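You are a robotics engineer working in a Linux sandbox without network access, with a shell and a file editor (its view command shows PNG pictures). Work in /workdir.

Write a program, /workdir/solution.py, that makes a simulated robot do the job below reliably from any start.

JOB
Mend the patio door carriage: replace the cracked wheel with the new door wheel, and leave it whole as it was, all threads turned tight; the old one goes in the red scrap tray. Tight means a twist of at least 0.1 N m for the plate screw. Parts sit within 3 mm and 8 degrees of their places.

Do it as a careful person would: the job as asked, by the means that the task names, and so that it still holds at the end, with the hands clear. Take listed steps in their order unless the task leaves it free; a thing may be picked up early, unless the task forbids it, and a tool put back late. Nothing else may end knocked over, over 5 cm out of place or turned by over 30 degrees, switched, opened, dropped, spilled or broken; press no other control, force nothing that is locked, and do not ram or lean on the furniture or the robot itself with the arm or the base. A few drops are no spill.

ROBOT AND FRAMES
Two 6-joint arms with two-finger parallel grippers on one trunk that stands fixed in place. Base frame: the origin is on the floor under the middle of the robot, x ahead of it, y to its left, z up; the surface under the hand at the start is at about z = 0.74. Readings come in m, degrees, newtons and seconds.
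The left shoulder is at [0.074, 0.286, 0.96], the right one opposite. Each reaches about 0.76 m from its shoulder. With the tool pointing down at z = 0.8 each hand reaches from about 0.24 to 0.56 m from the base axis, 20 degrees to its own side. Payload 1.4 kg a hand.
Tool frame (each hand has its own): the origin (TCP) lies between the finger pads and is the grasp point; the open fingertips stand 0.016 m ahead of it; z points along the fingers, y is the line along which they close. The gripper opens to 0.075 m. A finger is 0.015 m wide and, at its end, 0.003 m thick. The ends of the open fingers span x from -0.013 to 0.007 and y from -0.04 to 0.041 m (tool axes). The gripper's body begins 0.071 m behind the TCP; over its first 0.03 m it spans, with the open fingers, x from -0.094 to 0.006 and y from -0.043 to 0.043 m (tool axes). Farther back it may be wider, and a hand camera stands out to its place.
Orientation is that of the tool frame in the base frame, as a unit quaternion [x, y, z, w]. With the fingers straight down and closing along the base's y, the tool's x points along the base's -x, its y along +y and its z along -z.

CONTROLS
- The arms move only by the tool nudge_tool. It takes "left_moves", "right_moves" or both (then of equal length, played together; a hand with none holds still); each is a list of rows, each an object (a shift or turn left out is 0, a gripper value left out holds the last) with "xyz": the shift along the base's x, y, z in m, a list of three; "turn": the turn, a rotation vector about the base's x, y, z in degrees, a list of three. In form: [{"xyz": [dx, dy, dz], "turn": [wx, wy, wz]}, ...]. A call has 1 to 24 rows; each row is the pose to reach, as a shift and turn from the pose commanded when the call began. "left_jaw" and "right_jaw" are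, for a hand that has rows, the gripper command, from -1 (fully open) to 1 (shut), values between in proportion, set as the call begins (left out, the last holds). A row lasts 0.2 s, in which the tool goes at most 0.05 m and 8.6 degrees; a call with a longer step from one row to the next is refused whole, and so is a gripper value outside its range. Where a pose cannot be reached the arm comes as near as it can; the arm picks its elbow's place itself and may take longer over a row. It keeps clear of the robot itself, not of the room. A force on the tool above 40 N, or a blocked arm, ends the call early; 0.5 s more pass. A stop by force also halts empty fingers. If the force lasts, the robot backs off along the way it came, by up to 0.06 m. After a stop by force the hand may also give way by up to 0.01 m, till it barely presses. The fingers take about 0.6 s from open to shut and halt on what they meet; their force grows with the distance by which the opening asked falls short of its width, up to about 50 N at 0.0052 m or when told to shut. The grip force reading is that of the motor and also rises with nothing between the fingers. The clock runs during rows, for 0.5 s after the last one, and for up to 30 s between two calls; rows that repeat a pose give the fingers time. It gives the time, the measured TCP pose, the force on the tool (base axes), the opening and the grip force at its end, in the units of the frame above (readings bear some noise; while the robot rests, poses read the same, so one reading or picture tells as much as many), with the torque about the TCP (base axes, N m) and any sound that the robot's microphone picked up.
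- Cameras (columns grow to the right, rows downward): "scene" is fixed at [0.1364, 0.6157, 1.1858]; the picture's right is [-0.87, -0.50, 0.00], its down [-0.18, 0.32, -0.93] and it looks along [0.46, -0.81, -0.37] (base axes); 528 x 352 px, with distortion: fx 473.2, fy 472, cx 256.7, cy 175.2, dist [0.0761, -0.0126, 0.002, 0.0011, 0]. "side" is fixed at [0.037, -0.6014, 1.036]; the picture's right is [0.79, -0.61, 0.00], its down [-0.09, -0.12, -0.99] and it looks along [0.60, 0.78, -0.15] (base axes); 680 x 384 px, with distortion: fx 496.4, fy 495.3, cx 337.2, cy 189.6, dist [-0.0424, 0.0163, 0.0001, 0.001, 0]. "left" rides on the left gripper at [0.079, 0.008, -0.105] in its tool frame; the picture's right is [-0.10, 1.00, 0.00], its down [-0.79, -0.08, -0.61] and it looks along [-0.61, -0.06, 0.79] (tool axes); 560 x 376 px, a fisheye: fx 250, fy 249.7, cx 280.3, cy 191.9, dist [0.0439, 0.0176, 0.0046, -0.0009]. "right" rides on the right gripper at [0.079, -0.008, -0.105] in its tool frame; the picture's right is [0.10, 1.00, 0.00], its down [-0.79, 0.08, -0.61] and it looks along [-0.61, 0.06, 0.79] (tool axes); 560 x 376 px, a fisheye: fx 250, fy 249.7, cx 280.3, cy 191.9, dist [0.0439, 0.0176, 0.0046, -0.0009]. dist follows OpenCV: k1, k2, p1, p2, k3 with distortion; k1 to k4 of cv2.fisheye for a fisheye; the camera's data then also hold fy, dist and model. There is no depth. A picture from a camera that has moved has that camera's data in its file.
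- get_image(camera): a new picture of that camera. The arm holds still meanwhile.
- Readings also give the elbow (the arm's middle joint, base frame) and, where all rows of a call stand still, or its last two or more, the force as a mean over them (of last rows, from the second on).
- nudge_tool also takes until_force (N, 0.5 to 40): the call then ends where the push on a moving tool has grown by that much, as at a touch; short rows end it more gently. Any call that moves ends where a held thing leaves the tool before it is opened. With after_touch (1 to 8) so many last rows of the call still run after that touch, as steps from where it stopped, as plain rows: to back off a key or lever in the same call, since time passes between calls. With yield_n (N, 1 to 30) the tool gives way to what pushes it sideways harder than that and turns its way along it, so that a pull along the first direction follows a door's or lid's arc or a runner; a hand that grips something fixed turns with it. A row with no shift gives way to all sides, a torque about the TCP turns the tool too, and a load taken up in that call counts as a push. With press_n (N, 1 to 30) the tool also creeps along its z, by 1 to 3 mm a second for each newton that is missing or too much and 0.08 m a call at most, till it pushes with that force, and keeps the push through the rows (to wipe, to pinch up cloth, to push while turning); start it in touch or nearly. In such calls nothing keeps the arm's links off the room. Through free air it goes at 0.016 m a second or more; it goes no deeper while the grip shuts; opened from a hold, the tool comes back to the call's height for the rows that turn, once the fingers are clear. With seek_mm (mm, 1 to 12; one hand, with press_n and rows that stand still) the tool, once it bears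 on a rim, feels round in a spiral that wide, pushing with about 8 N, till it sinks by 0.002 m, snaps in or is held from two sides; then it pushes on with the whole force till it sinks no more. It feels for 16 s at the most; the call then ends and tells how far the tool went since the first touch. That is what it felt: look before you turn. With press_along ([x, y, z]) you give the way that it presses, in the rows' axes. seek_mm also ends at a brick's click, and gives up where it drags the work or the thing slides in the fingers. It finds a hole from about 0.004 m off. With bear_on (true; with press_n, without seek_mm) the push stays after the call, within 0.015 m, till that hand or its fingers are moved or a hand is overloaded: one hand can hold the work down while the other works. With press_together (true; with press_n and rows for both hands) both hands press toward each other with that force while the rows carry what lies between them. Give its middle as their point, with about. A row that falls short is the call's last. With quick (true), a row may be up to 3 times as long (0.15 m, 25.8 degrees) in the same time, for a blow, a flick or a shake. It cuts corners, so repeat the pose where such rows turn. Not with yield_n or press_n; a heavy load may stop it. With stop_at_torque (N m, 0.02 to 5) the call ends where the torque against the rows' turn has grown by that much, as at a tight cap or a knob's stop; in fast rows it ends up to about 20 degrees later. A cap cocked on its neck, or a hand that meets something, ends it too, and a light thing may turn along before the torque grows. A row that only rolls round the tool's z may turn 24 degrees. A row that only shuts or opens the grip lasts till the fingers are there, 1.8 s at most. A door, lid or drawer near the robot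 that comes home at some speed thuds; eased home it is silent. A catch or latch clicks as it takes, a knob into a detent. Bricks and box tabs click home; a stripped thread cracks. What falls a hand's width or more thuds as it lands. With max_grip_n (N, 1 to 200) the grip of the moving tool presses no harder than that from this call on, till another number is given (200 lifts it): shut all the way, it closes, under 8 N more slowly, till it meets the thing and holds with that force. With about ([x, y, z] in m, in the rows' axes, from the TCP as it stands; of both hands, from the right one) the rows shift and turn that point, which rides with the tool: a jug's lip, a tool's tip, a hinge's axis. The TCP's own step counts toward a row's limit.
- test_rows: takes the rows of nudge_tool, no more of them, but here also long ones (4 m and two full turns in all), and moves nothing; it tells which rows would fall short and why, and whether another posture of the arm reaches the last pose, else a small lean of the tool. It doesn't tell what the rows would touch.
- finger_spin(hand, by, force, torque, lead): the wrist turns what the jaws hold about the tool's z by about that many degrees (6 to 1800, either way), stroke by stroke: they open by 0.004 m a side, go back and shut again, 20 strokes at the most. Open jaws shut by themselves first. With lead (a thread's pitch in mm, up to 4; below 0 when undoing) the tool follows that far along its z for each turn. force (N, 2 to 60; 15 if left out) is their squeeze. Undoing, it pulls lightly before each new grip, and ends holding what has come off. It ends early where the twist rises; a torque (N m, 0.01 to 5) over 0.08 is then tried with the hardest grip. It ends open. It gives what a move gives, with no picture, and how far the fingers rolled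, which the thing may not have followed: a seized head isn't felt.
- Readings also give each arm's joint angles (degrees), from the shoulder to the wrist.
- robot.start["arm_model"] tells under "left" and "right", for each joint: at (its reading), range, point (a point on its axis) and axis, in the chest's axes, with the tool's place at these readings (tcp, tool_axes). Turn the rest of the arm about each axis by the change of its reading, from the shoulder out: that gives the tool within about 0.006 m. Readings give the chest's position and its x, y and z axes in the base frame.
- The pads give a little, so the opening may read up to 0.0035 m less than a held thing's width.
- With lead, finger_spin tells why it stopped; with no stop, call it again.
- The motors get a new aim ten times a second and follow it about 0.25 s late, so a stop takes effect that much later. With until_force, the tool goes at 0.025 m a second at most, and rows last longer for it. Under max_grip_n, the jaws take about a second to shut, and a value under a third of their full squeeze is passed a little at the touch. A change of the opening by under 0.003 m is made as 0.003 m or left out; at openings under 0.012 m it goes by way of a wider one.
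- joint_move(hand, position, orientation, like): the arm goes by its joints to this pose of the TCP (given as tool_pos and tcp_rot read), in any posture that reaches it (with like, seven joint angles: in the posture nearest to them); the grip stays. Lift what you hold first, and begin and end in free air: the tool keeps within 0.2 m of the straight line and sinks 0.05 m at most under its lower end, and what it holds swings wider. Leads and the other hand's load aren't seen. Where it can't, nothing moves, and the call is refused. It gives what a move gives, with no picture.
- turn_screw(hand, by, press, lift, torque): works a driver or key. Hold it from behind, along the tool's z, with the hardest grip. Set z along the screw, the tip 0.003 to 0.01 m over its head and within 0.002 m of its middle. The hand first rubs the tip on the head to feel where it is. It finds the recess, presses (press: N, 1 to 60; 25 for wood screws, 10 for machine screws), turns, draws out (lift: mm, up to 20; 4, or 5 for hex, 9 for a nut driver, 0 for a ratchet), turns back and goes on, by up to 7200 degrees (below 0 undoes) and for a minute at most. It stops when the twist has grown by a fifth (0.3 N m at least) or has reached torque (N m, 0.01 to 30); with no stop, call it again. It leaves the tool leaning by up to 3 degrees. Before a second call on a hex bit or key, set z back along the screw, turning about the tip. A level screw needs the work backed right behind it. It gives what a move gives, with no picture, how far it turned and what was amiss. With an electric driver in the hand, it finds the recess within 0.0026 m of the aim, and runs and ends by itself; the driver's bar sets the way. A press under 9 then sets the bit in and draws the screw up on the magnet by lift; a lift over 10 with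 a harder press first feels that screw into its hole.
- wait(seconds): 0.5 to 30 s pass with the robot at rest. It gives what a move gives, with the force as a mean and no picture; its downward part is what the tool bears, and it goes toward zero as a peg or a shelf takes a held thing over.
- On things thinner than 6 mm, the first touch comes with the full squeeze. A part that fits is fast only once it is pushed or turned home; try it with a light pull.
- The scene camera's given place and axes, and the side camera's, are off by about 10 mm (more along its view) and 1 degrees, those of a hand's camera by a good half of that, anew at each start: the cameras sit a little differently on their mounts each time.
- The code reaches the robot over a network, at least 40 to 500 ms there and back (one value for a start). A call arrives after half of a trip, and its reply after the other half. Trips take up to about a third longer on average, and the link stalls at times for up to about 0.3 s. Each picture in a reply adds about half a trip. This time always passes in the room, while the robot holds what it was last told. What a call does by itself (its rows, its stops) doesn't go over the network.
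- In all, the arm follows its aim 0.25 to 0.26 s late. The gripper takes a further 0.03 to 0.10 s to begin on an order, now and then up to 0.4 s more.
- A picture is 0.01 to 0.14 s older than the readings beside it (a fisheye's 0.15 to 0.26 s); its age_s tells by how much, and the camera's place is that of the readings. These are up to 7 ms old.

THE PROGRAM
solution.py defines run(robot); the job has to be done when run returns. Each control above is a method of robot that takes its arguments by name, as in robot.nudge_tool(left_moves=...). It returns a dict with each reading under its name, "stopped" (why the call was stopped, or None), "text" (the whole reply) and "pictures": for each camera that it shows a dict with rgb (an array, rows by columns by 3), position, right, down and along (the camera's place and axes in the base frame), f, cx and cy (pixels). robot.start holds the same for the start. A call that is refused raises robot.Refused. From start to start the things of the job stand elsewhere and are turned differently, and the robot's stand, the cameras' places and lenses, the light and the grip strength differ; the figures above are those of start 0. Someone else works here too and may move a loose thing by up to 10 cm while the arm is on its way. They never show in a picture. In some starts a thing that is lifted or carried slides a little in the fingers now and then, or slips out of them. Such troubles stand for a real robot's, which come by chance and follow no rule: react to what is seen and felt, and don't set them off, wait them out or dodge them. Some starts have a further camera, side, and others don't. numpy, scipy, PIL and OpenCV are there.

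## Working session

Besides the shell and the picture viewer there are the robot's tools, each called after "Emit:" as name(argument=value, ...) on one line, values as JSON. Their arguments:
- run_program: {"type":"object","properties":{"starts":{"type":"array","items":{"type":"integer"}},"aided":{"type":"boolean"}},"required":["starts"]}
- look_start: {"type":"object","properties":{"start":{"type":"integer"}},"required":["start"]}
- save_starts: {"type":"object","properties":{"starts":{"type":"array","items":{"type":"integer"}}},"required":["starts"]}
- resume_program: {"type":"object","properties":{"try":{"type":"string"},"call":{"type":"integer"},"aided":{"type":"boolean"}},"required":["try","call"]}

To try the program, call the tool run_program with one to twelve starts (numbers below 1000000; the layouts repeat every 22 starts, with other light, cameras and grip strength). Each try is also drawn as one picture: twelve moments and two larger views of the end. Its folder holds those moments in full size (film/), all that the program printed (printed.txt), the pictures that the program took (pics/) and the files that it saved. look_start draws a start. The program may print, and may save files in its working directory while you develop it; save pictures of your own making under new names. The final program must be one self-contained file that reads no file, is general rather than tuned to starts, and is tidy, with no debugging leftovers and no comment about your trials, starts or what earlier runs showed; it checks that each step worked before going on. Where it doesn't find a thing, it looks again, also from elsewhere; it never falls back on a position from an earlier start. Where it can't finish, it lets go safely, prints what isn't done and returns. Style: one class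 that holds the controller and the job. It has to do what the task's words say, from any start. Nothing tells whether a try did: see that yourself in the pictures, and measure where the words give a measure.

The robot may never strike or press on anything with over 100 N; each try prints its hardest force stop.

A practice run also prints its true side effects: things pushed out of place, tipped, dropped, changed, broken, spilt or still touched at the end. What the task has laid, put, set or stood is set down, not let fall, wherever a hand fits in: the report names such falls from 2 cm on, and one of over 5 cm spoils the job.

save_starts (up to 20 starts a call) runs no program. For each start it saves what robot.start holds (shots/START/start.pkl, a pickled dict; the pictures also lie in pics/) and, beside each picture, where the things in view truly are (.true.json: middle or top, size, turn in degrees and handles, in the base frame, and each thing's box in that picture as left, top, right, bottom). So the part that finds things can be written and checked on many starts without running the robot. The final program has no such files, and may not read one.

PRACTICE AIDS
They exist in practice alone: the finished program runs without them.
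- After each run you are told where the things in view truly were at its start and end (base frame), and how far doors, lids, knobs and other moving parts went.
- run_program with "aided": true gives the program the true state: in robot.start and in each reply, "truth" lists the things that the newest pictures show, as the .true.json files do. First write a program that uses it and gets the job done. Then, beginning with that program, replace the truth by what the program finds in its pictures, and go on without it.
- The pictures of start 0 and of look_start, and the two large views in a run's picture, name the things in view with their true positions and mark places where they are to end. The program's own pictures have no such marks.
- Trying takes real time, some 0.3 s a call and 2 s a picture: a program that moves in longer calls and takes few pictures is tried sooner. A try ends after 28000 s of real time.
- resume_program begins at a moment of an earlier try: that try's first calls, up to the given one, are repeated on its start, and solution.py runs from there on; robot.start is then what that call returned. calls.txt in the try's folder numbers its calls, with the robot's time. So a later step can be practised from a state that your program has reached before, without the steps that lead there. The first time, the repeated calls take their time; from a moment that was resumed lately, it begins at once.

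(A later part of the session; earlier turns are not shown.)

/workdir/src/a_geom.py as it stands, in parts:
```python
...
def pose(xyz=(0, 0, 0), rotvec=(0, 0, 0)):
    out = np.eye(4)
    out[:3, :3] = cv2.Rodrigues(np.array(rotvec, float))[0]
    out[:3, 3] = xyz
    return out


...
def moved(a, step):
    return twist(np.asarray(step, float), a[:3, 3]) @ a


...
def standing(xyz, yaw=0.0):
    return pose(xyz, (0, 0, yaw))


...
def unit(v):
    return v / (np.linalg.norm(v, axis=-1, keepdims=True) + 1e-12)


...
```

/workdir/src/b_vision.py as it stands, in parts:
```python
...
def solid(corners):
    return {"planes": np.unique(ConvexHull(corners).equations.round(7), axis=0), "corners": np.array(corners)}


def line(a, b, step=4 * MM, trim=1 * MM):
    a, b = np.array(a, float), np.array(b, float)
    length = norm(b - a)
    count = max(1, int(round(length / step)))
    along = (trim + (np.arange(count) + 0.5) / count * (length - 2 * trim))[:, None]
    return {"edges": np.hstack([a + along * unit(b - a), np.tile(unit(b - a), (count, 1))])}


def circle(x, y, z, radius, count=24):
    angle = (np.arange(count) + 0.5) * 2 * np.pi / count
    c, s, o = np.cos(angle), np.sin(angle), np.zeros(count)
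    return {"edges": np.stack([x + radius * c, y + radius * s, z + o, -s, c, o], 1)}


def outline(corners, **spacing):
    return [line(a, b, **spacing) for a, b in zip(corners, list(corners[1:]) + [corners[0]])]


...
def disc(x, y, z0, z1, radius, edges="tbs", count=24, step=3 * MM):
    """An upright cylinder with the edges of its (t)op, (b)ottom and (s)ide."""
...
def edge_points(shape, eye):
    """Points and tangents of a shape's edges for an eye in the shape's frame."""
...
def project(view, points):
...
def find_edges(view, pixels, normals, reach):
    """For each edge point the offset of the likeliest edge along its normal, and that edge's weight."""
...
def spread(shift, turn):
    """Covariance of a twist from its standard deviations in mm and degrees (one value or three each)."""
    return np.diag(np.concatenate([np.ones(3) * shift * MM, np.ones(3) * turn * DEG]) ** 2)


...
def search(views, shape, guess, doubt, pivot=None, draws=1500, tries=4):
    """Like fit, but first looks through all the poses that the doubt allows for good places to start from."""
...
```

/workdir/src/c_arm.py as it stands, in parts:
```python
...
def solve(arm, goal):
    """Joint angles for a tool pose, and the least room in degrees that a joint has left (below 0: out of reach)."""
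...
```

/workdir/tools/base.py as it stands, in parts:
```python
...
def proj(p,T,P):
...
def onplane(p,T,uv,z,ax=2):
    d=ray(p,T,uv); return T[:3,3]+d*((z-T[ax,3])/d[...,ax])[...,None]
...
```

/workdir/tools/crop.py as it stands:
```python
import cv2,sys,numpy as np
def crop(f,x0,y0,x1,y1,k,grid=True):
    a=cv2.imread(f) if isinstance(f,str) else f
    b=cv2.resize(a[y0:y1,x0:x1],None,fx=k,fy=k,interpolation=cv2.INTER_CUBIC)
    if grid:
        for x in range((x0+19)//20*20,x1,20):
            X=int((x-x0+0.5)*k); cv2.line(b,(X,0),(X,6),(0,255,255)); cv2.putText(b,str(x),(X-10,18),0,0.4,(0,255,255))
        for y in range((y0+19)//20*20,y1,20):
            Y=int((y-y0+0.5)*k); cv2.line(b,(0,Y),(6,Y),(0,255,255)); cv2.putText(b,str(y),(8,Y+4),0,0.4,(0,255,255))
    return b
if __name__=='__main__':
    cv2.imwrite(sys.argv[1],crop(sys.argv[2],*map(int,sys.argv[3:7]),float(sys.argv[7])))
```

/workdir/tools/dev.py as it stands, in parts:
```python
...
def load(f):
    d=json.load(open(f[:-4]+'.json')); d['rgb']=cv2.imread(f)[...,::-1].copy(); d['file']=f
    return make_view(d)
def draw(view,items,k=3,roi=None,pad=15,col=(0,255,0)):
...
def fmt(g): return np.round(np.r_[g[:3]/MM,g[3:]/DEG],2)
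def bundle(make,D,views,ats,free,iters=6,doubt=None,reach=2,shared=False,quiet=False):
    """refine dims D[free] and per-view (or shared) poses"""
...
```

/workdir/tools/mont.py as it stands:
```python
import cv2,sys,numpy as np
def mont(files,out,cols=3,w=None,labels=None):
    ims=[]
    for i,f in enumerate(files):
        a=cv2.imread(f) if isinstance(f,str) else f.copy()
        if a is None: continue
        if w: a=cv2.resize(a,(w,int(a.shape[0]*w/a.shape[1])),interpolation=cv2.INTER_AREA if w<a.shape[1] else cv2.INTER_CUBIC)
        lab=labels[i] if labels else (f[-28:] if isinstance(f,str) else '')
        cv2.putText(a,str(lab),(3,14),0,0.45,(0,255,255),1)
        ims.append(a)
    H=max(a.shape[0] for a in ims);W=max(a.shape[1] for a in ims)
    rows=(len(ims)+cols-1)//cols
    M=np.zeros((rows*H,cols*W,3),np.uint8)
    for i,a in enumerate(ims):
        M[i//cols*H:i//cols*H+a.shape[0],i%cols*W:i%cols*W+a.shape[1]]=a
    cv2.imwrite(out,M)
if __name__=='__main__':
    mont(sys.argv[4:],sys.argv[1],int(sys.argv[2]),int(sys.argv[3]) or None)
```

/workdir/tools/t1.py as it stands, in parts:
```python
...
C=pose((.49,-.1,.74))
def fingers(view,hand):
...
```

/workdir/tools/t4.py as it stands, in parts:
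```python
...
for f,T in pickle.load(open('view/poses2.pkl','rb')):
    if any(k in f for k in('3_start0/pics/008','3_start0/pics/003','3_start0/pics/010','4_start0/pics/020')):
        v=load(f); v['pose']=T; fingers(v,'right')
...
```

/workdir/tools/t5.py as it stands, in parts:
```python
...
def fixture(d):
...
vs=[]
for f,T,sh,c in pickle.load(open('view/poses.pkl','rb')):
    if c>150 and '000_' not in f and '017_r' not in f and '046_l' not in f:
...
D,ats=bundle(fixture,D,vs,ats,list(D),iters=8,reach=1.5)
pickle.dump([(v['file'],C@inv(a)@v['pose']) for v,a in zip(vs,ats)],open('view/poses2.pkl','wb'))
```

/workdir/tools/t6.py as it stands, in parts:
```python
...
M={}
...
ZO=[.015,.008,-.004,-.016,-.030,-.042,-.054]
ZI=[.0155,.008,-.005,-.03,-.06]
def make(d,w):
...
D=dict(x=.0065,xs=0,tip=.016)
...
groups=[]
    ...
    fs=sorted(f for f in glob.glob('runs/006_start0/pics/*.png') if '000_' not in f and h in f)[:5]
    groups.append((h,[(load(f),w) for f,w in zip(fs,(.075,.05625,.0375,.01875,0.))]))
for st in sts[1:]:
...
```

View /workdir/view/a.png

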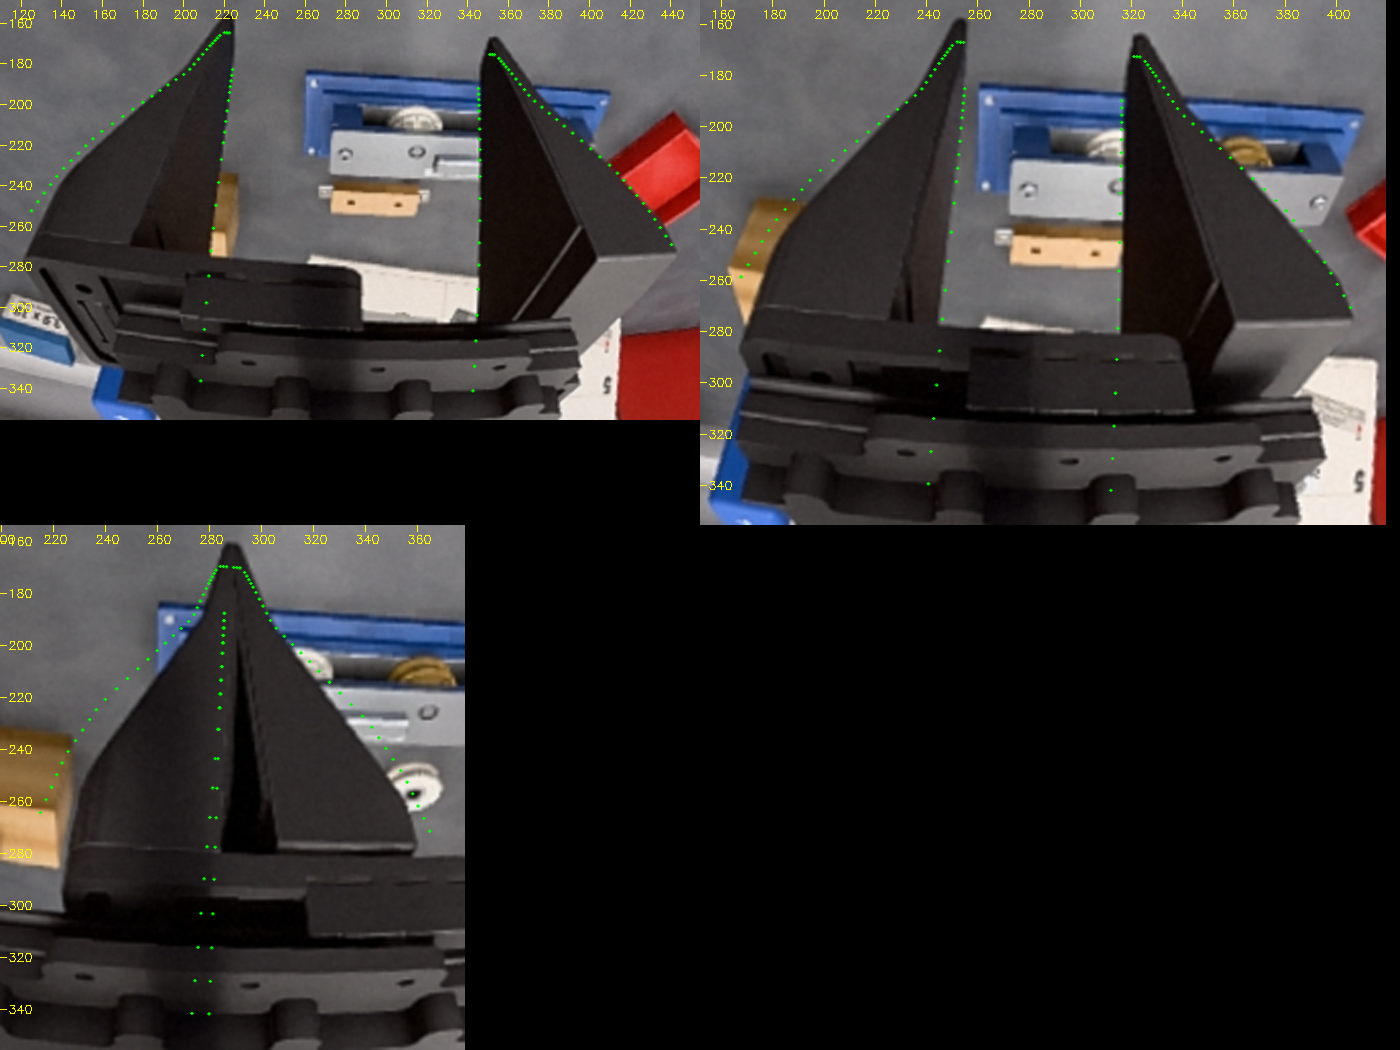

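```bash
cd /workdir; cat > tools/t7.py <<'E'
__name__='x'
exec(open('/workdir/tools/t6.py').read())
import base
h,vs=groups[1]; v=vs[0][0]
# mount of start 0 from the tips, open and shut
P=[[.007,-.039,.016],[.007,.039,.016],[.007,0,.016],[.007,-.02025,.016],[.007,.02025,.016]]
uv=np.array([[221.5,155.3],[352.8,166.3],[288.7,160.3],[253.3,157.3],[323.3,163.3]])
r=least_squares(lambda x:np.r_[(base.proj(v,moved(M[h],x),P)-uv).ravel()/.5,x/np.r_[[.004]*3,[.4*DEG]*3]],np.zeros(6),x_scale=.01)
print(fmt(r.x),r.fun[:10]); T=moved(M[h],r.x)
A=base.onplane(v,T,[[218,159],[210,172],[200,185],[170,208],[146,229],[137,241],[124,270]],.0068,0)
B=base.onplane(v,T,[[356.5,170],[364,184],[373,198],[400,223],[425,245],[436,258],[441,269]],.0068,0)
print(A*1000,B*1000)
print(base.onplane(v,T,[[224.6,162],[224.3,178],[219,220],[212.5,272]],-.0375,1)*1000,base.onplane(v,T,[[348,171],[346.5,182],[346,230],[345.5,303]],.0375,1)*1000)
for n,Q,k in(('a',A,-1),('b',B,1)):
    for i,z in enumerate(ZO): D[f'{n}o{i}']=np.interp(z,Q[::-1,2],k*Q[::-1,1]-.0375)
ZI[:]=[.0155,.008,-.004,-.015,-.028]
for i,(x,y) in enumerate([(-.005,0),(-.010,0),(-.019,0),(-.028,.0),(-.038,.0)]): D[f'i{i}']=x; D[f'y{i}']=y
free=[k for k in D if k not in('tip','y0')]
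D0=dict(D)
mounts=[]
for h,vs in groups:
    v,w=vs[0]; v['pose']=M[h]
    r=search([v],make(D,w),np.eye(4),spread(4,.4),pivot=M[h][:3,3],draws=3000); mounts.append(inv(r['at'])@M[h])
for it,reach in enumerate([3,3,3,2.5,2.5,2,2,2,1.5,1.5,1.5,1.5]):
    n=len(free)+6*len(groups); H=np.zeros((n,n)); g=np.zeros(n); rs=[]
    cache={}
    for j,((h,vs),T) in enumerate(zip(groups,mounts)):
        for v,w in vs:
            if w not in cache: cache[w]=(edge_points(make(D,w),0),[edge_points(make({**D,k:D[k]+1e-6},w),0)[:,:3] for k in free])
            E,E2=cache[w]; v['pose']=T; pts=E[:,:3]
            u=project(v,pts); t=unit(project(v,pts+1e-5*E[:,3:])-u); nn=t[:,::-1]*(1,-1)
            off,wt=find_edges(v,u,nn,reach); wt=wt/(1+(off/(.4*reach))**2)**2*(10 if len(vs)>1 else 1)
            wt*=u[:,1]<272
            if w<.03: wt*=~np.isin(np.arange(len(u)),np.r_[30:50,83:103])
            J=np.zeros((len(u),n))
            for a,e in enumerate(E2): J[:,a]=((project(v,e)-u)*nn).sum(1)/1e-6
            for a in range(6):
                v['pose']=moved(T,1e-6*np.eye(6)[a]); J[:,len(free)+6*j+a]=((project(v,pts)-u)*nn).sum(1)/1e-6
            v['pose']=T
            H+=J.T@(J*wt[:,None]); g+=J.T@(wt*off); rs.append((wt*off**2).sum()/wt.sum())
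        sl=slice(len(free)+6*j,len(free)+6*j+6); Pm=np.linalg.inv(spread(4,.4)); H[sl,sl]+=Pm; g[sl]-=Pm@gap(T,M[h])
    for a,k in enumerate(free):
        s=.0003 if k[0]=='y' else .003
        H[a,a]+=1/s**2; g[a]-=(D[k]-D0[k])/s**2
    x=np.linalg.solve(H,g)
    for a,k in enumerate(free): D[k]+=x[a]
    mounts=[moved(T,x[len(free)+6*j:len(free)+6*j+6]) for j,T in enumerate(mounts)]
print('rms',np.sqrt(np.mean(rs)),{k:round(float(v)*1000,2) for k,v in D.items()})
G=np.array([fmt(gap(T,M[h])) for (h,_),T in zip(groups,mounts)]); print(G[:8]); print(G[::2].mean(0),G[1::2].mean(0),G.std(0))
ims=[]
for j,i in((1,0),(1,4),(10,0),(21,0)):
    v,w=groups[j][1][i]; ims.append(draw(v,[(make(D,w),np.eye(4))],600))
mont(ims,'view/a.png',2)
E
python3 tools/t7.py
```

```text
left [ 0.0793  0.0078 -0.1054] [-0.4967 -0.5475  1.6018] [0.0006 0.0005 0.0006]
right [ 0.0794 -0.0075 -0.1055] [-0.5338 -0.4838  1.4155] [0.0009 0.0008 0.0004]
[(250.0, 280.3, (376, 560)), (250.0, 280.3, (376, 560)), (250.0, 280.3, (376, 560)), (250.0, 280.3, (376, 560)), (250.0, 280.3, (376, 560)), (250.0, 280.3, (376, 560)), (250.0, 280.3, (376, 560)), (250.0, 280.3, (376, 560))]
[ 0.19 -4.23 -3.02  0.02 -0.03  0.11] [-0.2602 -0.2442  0.6096  0.0963 -0.148  -0.1388  0.4783  0.2518 -0.7398  0.06  ]
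[[  6.8    -40.126   11.8175]
 [  6.8    -41.5955  -1.7649]
 [  6.8    -43.9208 -13.5269]
 [  6.8    -53.1179 -31.6051]
 [  6.8    -59.088  -45.2674]
 [  6.8    -60.3119 -51.9654]
 [  6.8    -59.8449 -65.7145]] [[  6.8     40.3265  12.5005]
 [  6.8     41.1405  -1.4434]
 [  6.8     42.8406 -13.3857]
 [  6.8     51.7714 -31.0899]
 [  6.8     59.804  -44.7503]
 [  6.8     62.3219 -52.226 ]
 [  6.8     62.1048 -58.1127]]
[[  1.6606 -37.5     17.3781]
 [ -8.0462 -37.5     14.6374]
 [-22.6489 -37.5     -6.8821]
 [-36.3012 -37.5    -33.6658]] [[  2.0795  37.5     18.1312]
 [ -4.2275  37.5     15.2468]
 [-23.1937  37.5     -7.6174]
 [-46.4519  37.5    -43.6226]]
rms 0.1855255627739901 {'x': 5.43, 'xs': -1.25, 'tip': 16.0, 'ao0': 3.34, 'ao1': 4.59, 'ao2': 6.43, 'ao3': 9.38, 'ao4': 15.29, 'ao5': 20.14, 'ao6': 24.76, 'bo0': 3.32, 'bo1': 4.61, 'bo2': 6.49, 'bo3': 9.52, 'bo4': 15.47, 'bo5': 20.29, 'bo6': 25.04, 'i0': -3.33, 'y0': 0.0, 'i1': -12.83, 'y1': 0.33, 'i2': -22.81, 'y2': 0.52, 'i3': -33.12, 'y3': 1.35, 'i4': -42.14, 'y4': 1.51}
[[ 2.43 -2.04 -4.5  -0.04 -0.19 -0.09]
 [ 0.58 -4.78 -5.14 -0.05 -0.23  0.13]
 [-1.46  1.78  4.36 -0.56  0.37  0.2 ]
 [ 0.21 -6.52 -3.13 -0.01 -0.15  0.08]
 [ 6.66  3.26  2.24 -0.05  0.16  0.11]
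 [-0.28  0.41 -0.72  0.23 -0.26 -0.12]
 [-3.9   1.95 -0.55 -0.32 -0.18  0.18]
 [12.42 -3.37 -6.61  0.47 -0.09 -0.22]]
[ 0.8648  0.121  -0.8382 -0.0287 -0.0277  0.0453] [-0.1847  0.144  -1.1415  0.0048  0.0068 -0.0185] [4.7673 3.5418 5.0406 0.2859 0.2088 0.1785]
```

View /workdir/view/a.png

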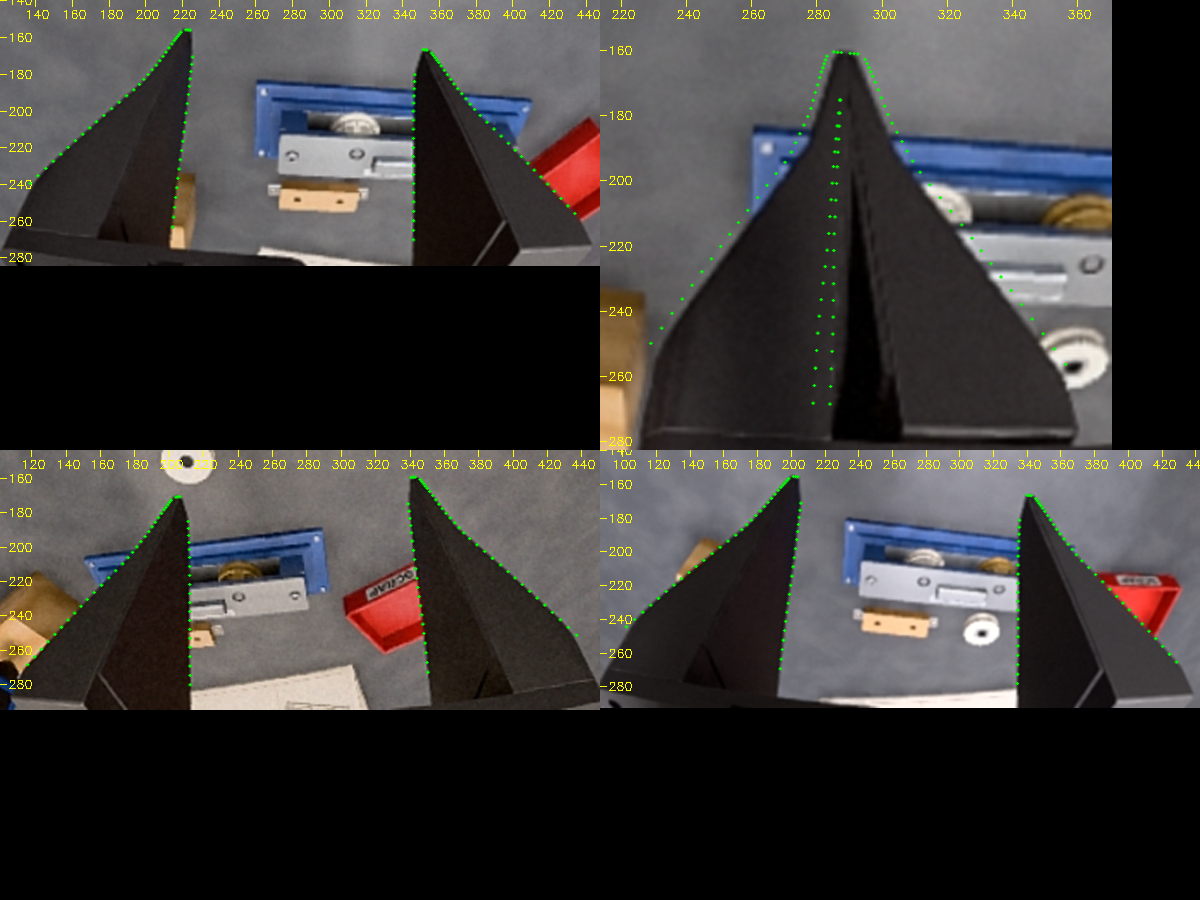

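```bash
cd /workdir; sed -i 's/(.075,.05625,.0375,.01875,0.)/(.075,.05625,.0375,.01875)/' tools/t6.py; sed -i 's/(1,4),(10,0)/(1,3),(10,0)/' tools/t7.py; python3 tools/t7.py | tail -11; python3 - <<'E'
exec(open('/workdir/tools/dev.py').read())
def g(f): return (255*(cv2.imread(f)/255.)**0.7).astype(np.uint8)
ims=[crop(g('runs/003_start0/pics/023_right.png'),220,60,345,300,3.6),crop(g('runs/003_start0/pics/025_right.png'),215,85,340,325,3.6),crop(g('shots/10/pics/000_scene.png'),335,155,460,352,4.3)]
mont(ims,'view/a.png',3)
E
```

```text
 [-46.4519  37.5    -43.6226]]
rms 0.18037716308783286 {'x': 5.44, 'xs': -1.26, 'tip': 16.0, 'ao0': 3.33, 'ao1': 4.59, 'ao2': 6.42, 'ao3': 9.37, 'ao4': 15.27, 'ao5': 20.12, 'ao6': 24.76, 'bo0': 3.32, 'bo1': 4.61, 'bo2': 6.48, 'bo3': 9.51, 'bo4': 15.45, 'bo5': 20.27, 'bo6': 25.06, 'i0': -3.31, 'y0': 0.0, 'i1': -12.83, 'y1': 0.33, 'i2': -22.82, 'y2': 0.52, 'i3': -33.13, 'y3': 1.35, 'i4': -42.12, 'y4': 1.5}
[[ 2.42 -2.05 -4.49 -0.05 -0.19 -0.09]
 [ 0.59 -4.76 -5.12 -0.04 -0.23  0.14]
 [-1.46  1.78  4.36 -0.56  0.37  0.2 ]
 [ 0.19 -6.49 -3.14  0.   -0.14  0.08]
 [ 6.65  3.27  2.23 -0.05  0.17  0.12]
 [-0.28  0.42 -0.7   0.23 -0.26 -0.12]
 [-3.91  1.95 -0.55 -0.32 -0.18  0.18]
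 [12.42 -3.37 -6.59  0.48 -0.09 -0.23]]
[ 0.8652  0.1155 -0.8307 -0.0315 -0.0285  0.044 ] [-0.1862  0.1473 -1.1285  0.007   0.0075 -0.0198] [4.7653 3.5404 5.04   0.2862 0.2106 0.1789]
```

View /workdir/view/a.png

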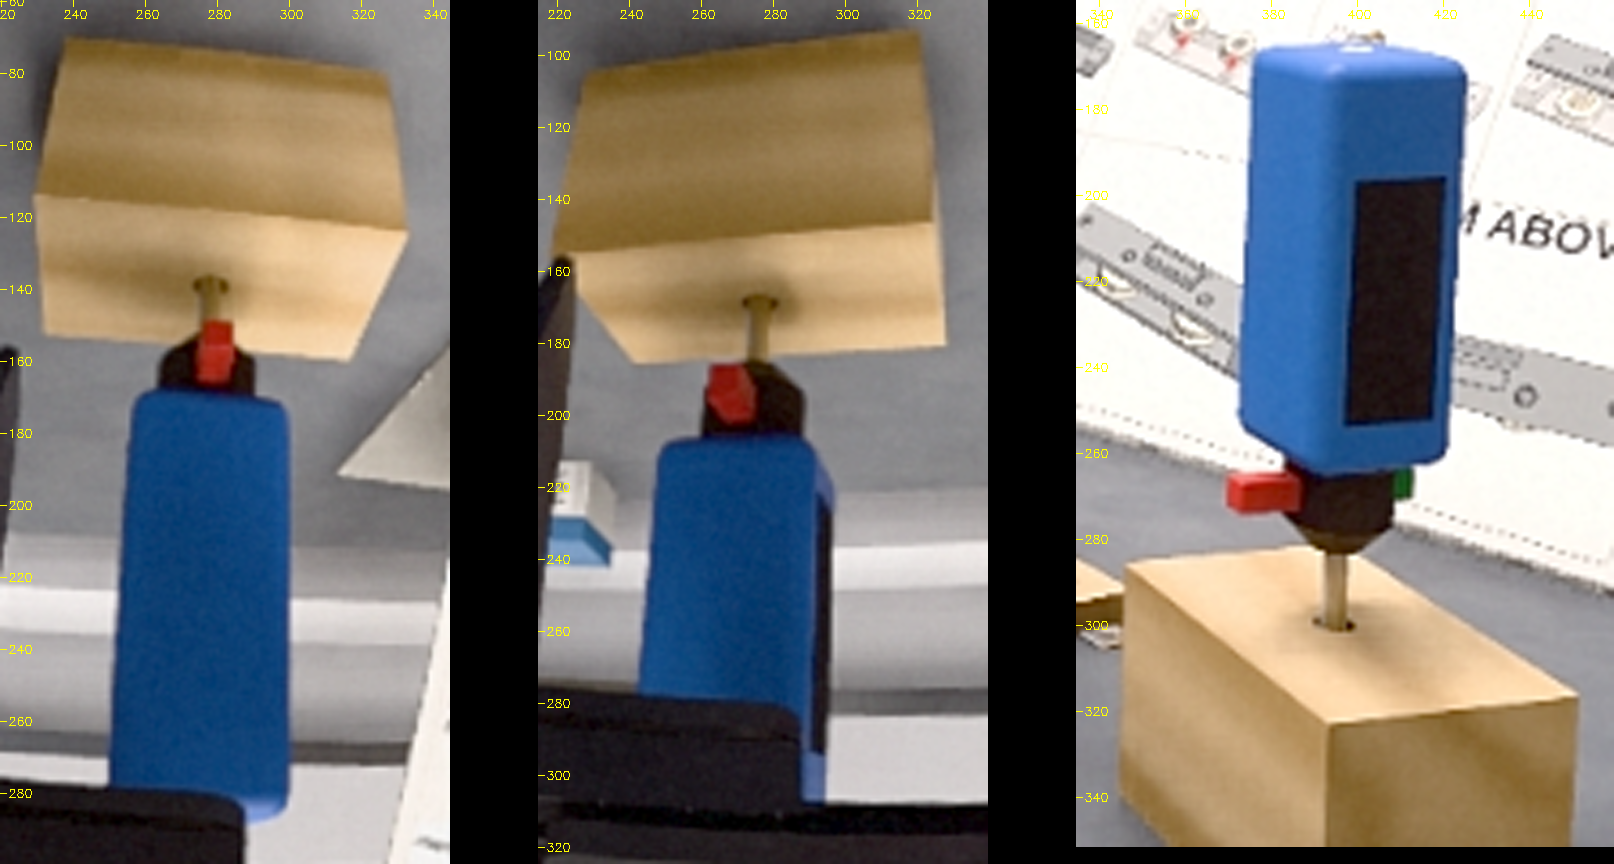

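```bash
cd /workdir; cat > tools/t8.py <<'E'
src=open('/workdir/tools/t5.py').read()
exec(src[:src.index('vs=[]')])
D.update(bx0=-.04401,bx1=.04201,by=.1279,h1=.0069,sx0=-.03186,sx1=.0295,h2=.0137,ox0=-.0371,ox1=.035,oy=.1211,p0=.038,ka=-.00651,tx=.046,ty=.23,ta=-.05904,ux0=.08,ux1=.1105,uy0=-.0942,uy1=-.02,uz=.0128,v0=-.0765,v1=-.0375,vx=.095,vr=.003,head=.0042,hole=.0063)
vs=[]
for f,T in pickle.load(open('view/poses2.pkl','rb')):
    v=load(f); v['pose']=T; fingers(v,'left' if 'left' in f else 'right'); vs.append(v)
for f,T,sh,c in pickle.load(open('view/poses.pkl','rb')):
    if '3_start0/pics/025' in f:
        v=load(f); v['pose']=T; fingers(v,'right'); r=search([v],fixture(D),C,spread(3,1)); v['pose']=C@inv(r['at'])@T; vs.append(v)
D,ats=bundle(fixture,D,vs,[C]*len(vs),['ux0','ux1','uy0','uy1','uz','v0','v1','vx','vr'],iters=8,reach=2.5)
for v,a in zip(vs,ats): v['pose']=C@inv(a)@v['pose']; fingers(v,'left' if 'left' in v['file'] else 'right')
def driver(d):
    hx,hy,r=d['hx'],d['hy'],d['r']
    pts=[];s=[]
    for kx in(-1,1):
        for ky in(-1,1):
            c=disc(kx*(hx-r),ky*(hy-r),d['z0']+.005,d['z1']-.005,r,'s',step=.00501); s+=c[1:]
            pts.append(c[0]['corners'])
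    s.append(solid(np.vstack(pts)))
    for z in(d['z0'],d['z1']):
        for k in(-1,1): s+=[line((k*(hx-.0015),-.0101,z),(k*(hx-.0015),.0101,z)),line((-.0121,k*(hy-.0015),z),(.0121,k*(hy-.0015),z))]
    for k in(-1,1): s+=outline([(x,k*(hy+.0003),z) for x,z in((-d['px'],d['p0']),(d['px'],d['p0']),(d['px'],d['p1']),(-d['px'],d['p1']))])
    s+=disc(0,0,d['n0'],d['z0'],d['nr'],'s')+disc(0,0,.066,.085,d['sr'],'s')
    s+=box(d['b0'],d['b1'],-d['bw'],d['bw'],d['bz0'],d['bz1'],step=.00301,trim=.0005)
    s+=[circle(0,0,.064,d['hr'],14)]
    return s
E=dict(hx=.0201,hy=.0171,r=.005,z0=.1101,z1=.2191,px=.0131,p0=.1221,p1=.1851,n0=.0951,nr=.0125,sr=.003,b0=-.0281,b1=.0181,bw=.004,bz0=.098,bz1=.106,hr=.0055)
dv=[v for v in vs if '003_start' in v['file'] or int(v['file'].split('/')[-1][:3])<=22]
A=pose((.601,-.344,.746),(0,-.006,0))@standing((0,0,0),-4*DEG)
for v in dv: v['screens'].append((box(-.035,.035,-.0525,.0525,0,.07),standing((.601,-.344,.74),-4*DEG),-.0005))
for reach in(4,3,2,1.5):
    E,ats=bundle(driver,E,dv,[A]*len(dv),list(E),iters=5,reach=reach,shared=True,doubt=spread((2,2,.01),(1,1,2)),quiet=reach>2); A=ats[0]
print(A[:3])
mont([draw(v,[(driver(E),A)],520) for v in dv if any(k in v['file'] for k in('3_start0/pics/023','3_start0/pics/025','4_start0/pics/006','3_start0/pics/003'))]+[draw(v,[(fixture(D),C)],4,roi=(220,120,360,200)) for v in dv if '4_start0/pics/020' in v['file']],'view/a.png',5)
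E
python3 tools/t8.py
```

```text
rms 0.316 ux0=79.91(0.07) ux1=110.58(0.13) uy0=-94.23(0.31) uy1=-20.04(0.10) uz=12.76(0.10) v0=-75.23(0.22) v1=-38.23(0.14) vx=95.28(0.17) vr=3.50(0.10)
rms 0.261 hx=22.69(0.66) hy=20.97(0.07) r=9.11(1.05) z0=112.84(0.25) z1=219.02(0.26) px=13.01(0.16) p0=126.30(0.19) p1=190.32(0.30) n0=95.10(5.00) nr=14.32(0.15) sr=3.48(0.16) b0=-30.55(0.26) b1=20.02(0.45) bw=4.07(0.14) bz0=98.54(0.18) bz1=106.63(0.16) hr=5.40(0.17)
rms 0.221 hx=20.85(0.66) hy=20.93(0.08) r=6.16(1.07) z0=113.52(0.25) z1=219.34(0.27) px=13.02(0.16) p0=126.29(0.19) p1=190.30(0.31) n0=95.10(5.00) nr=14.31(0.16) sr=3.46(0.17) b0=-30.57(0.27) b1=20.06(0.46) bw=4.06(0.15) bz0=98.54(0.19) bz1=106.61(0.17) hr=5.41(0.18)
[[ 0.9977  0.0668 -0.0126  0.6016]
 [-0.0668  0.9978  0.0031 -0.3443]
 [ 0.0128 -0.0022  0.9999  0.746 ]]
```

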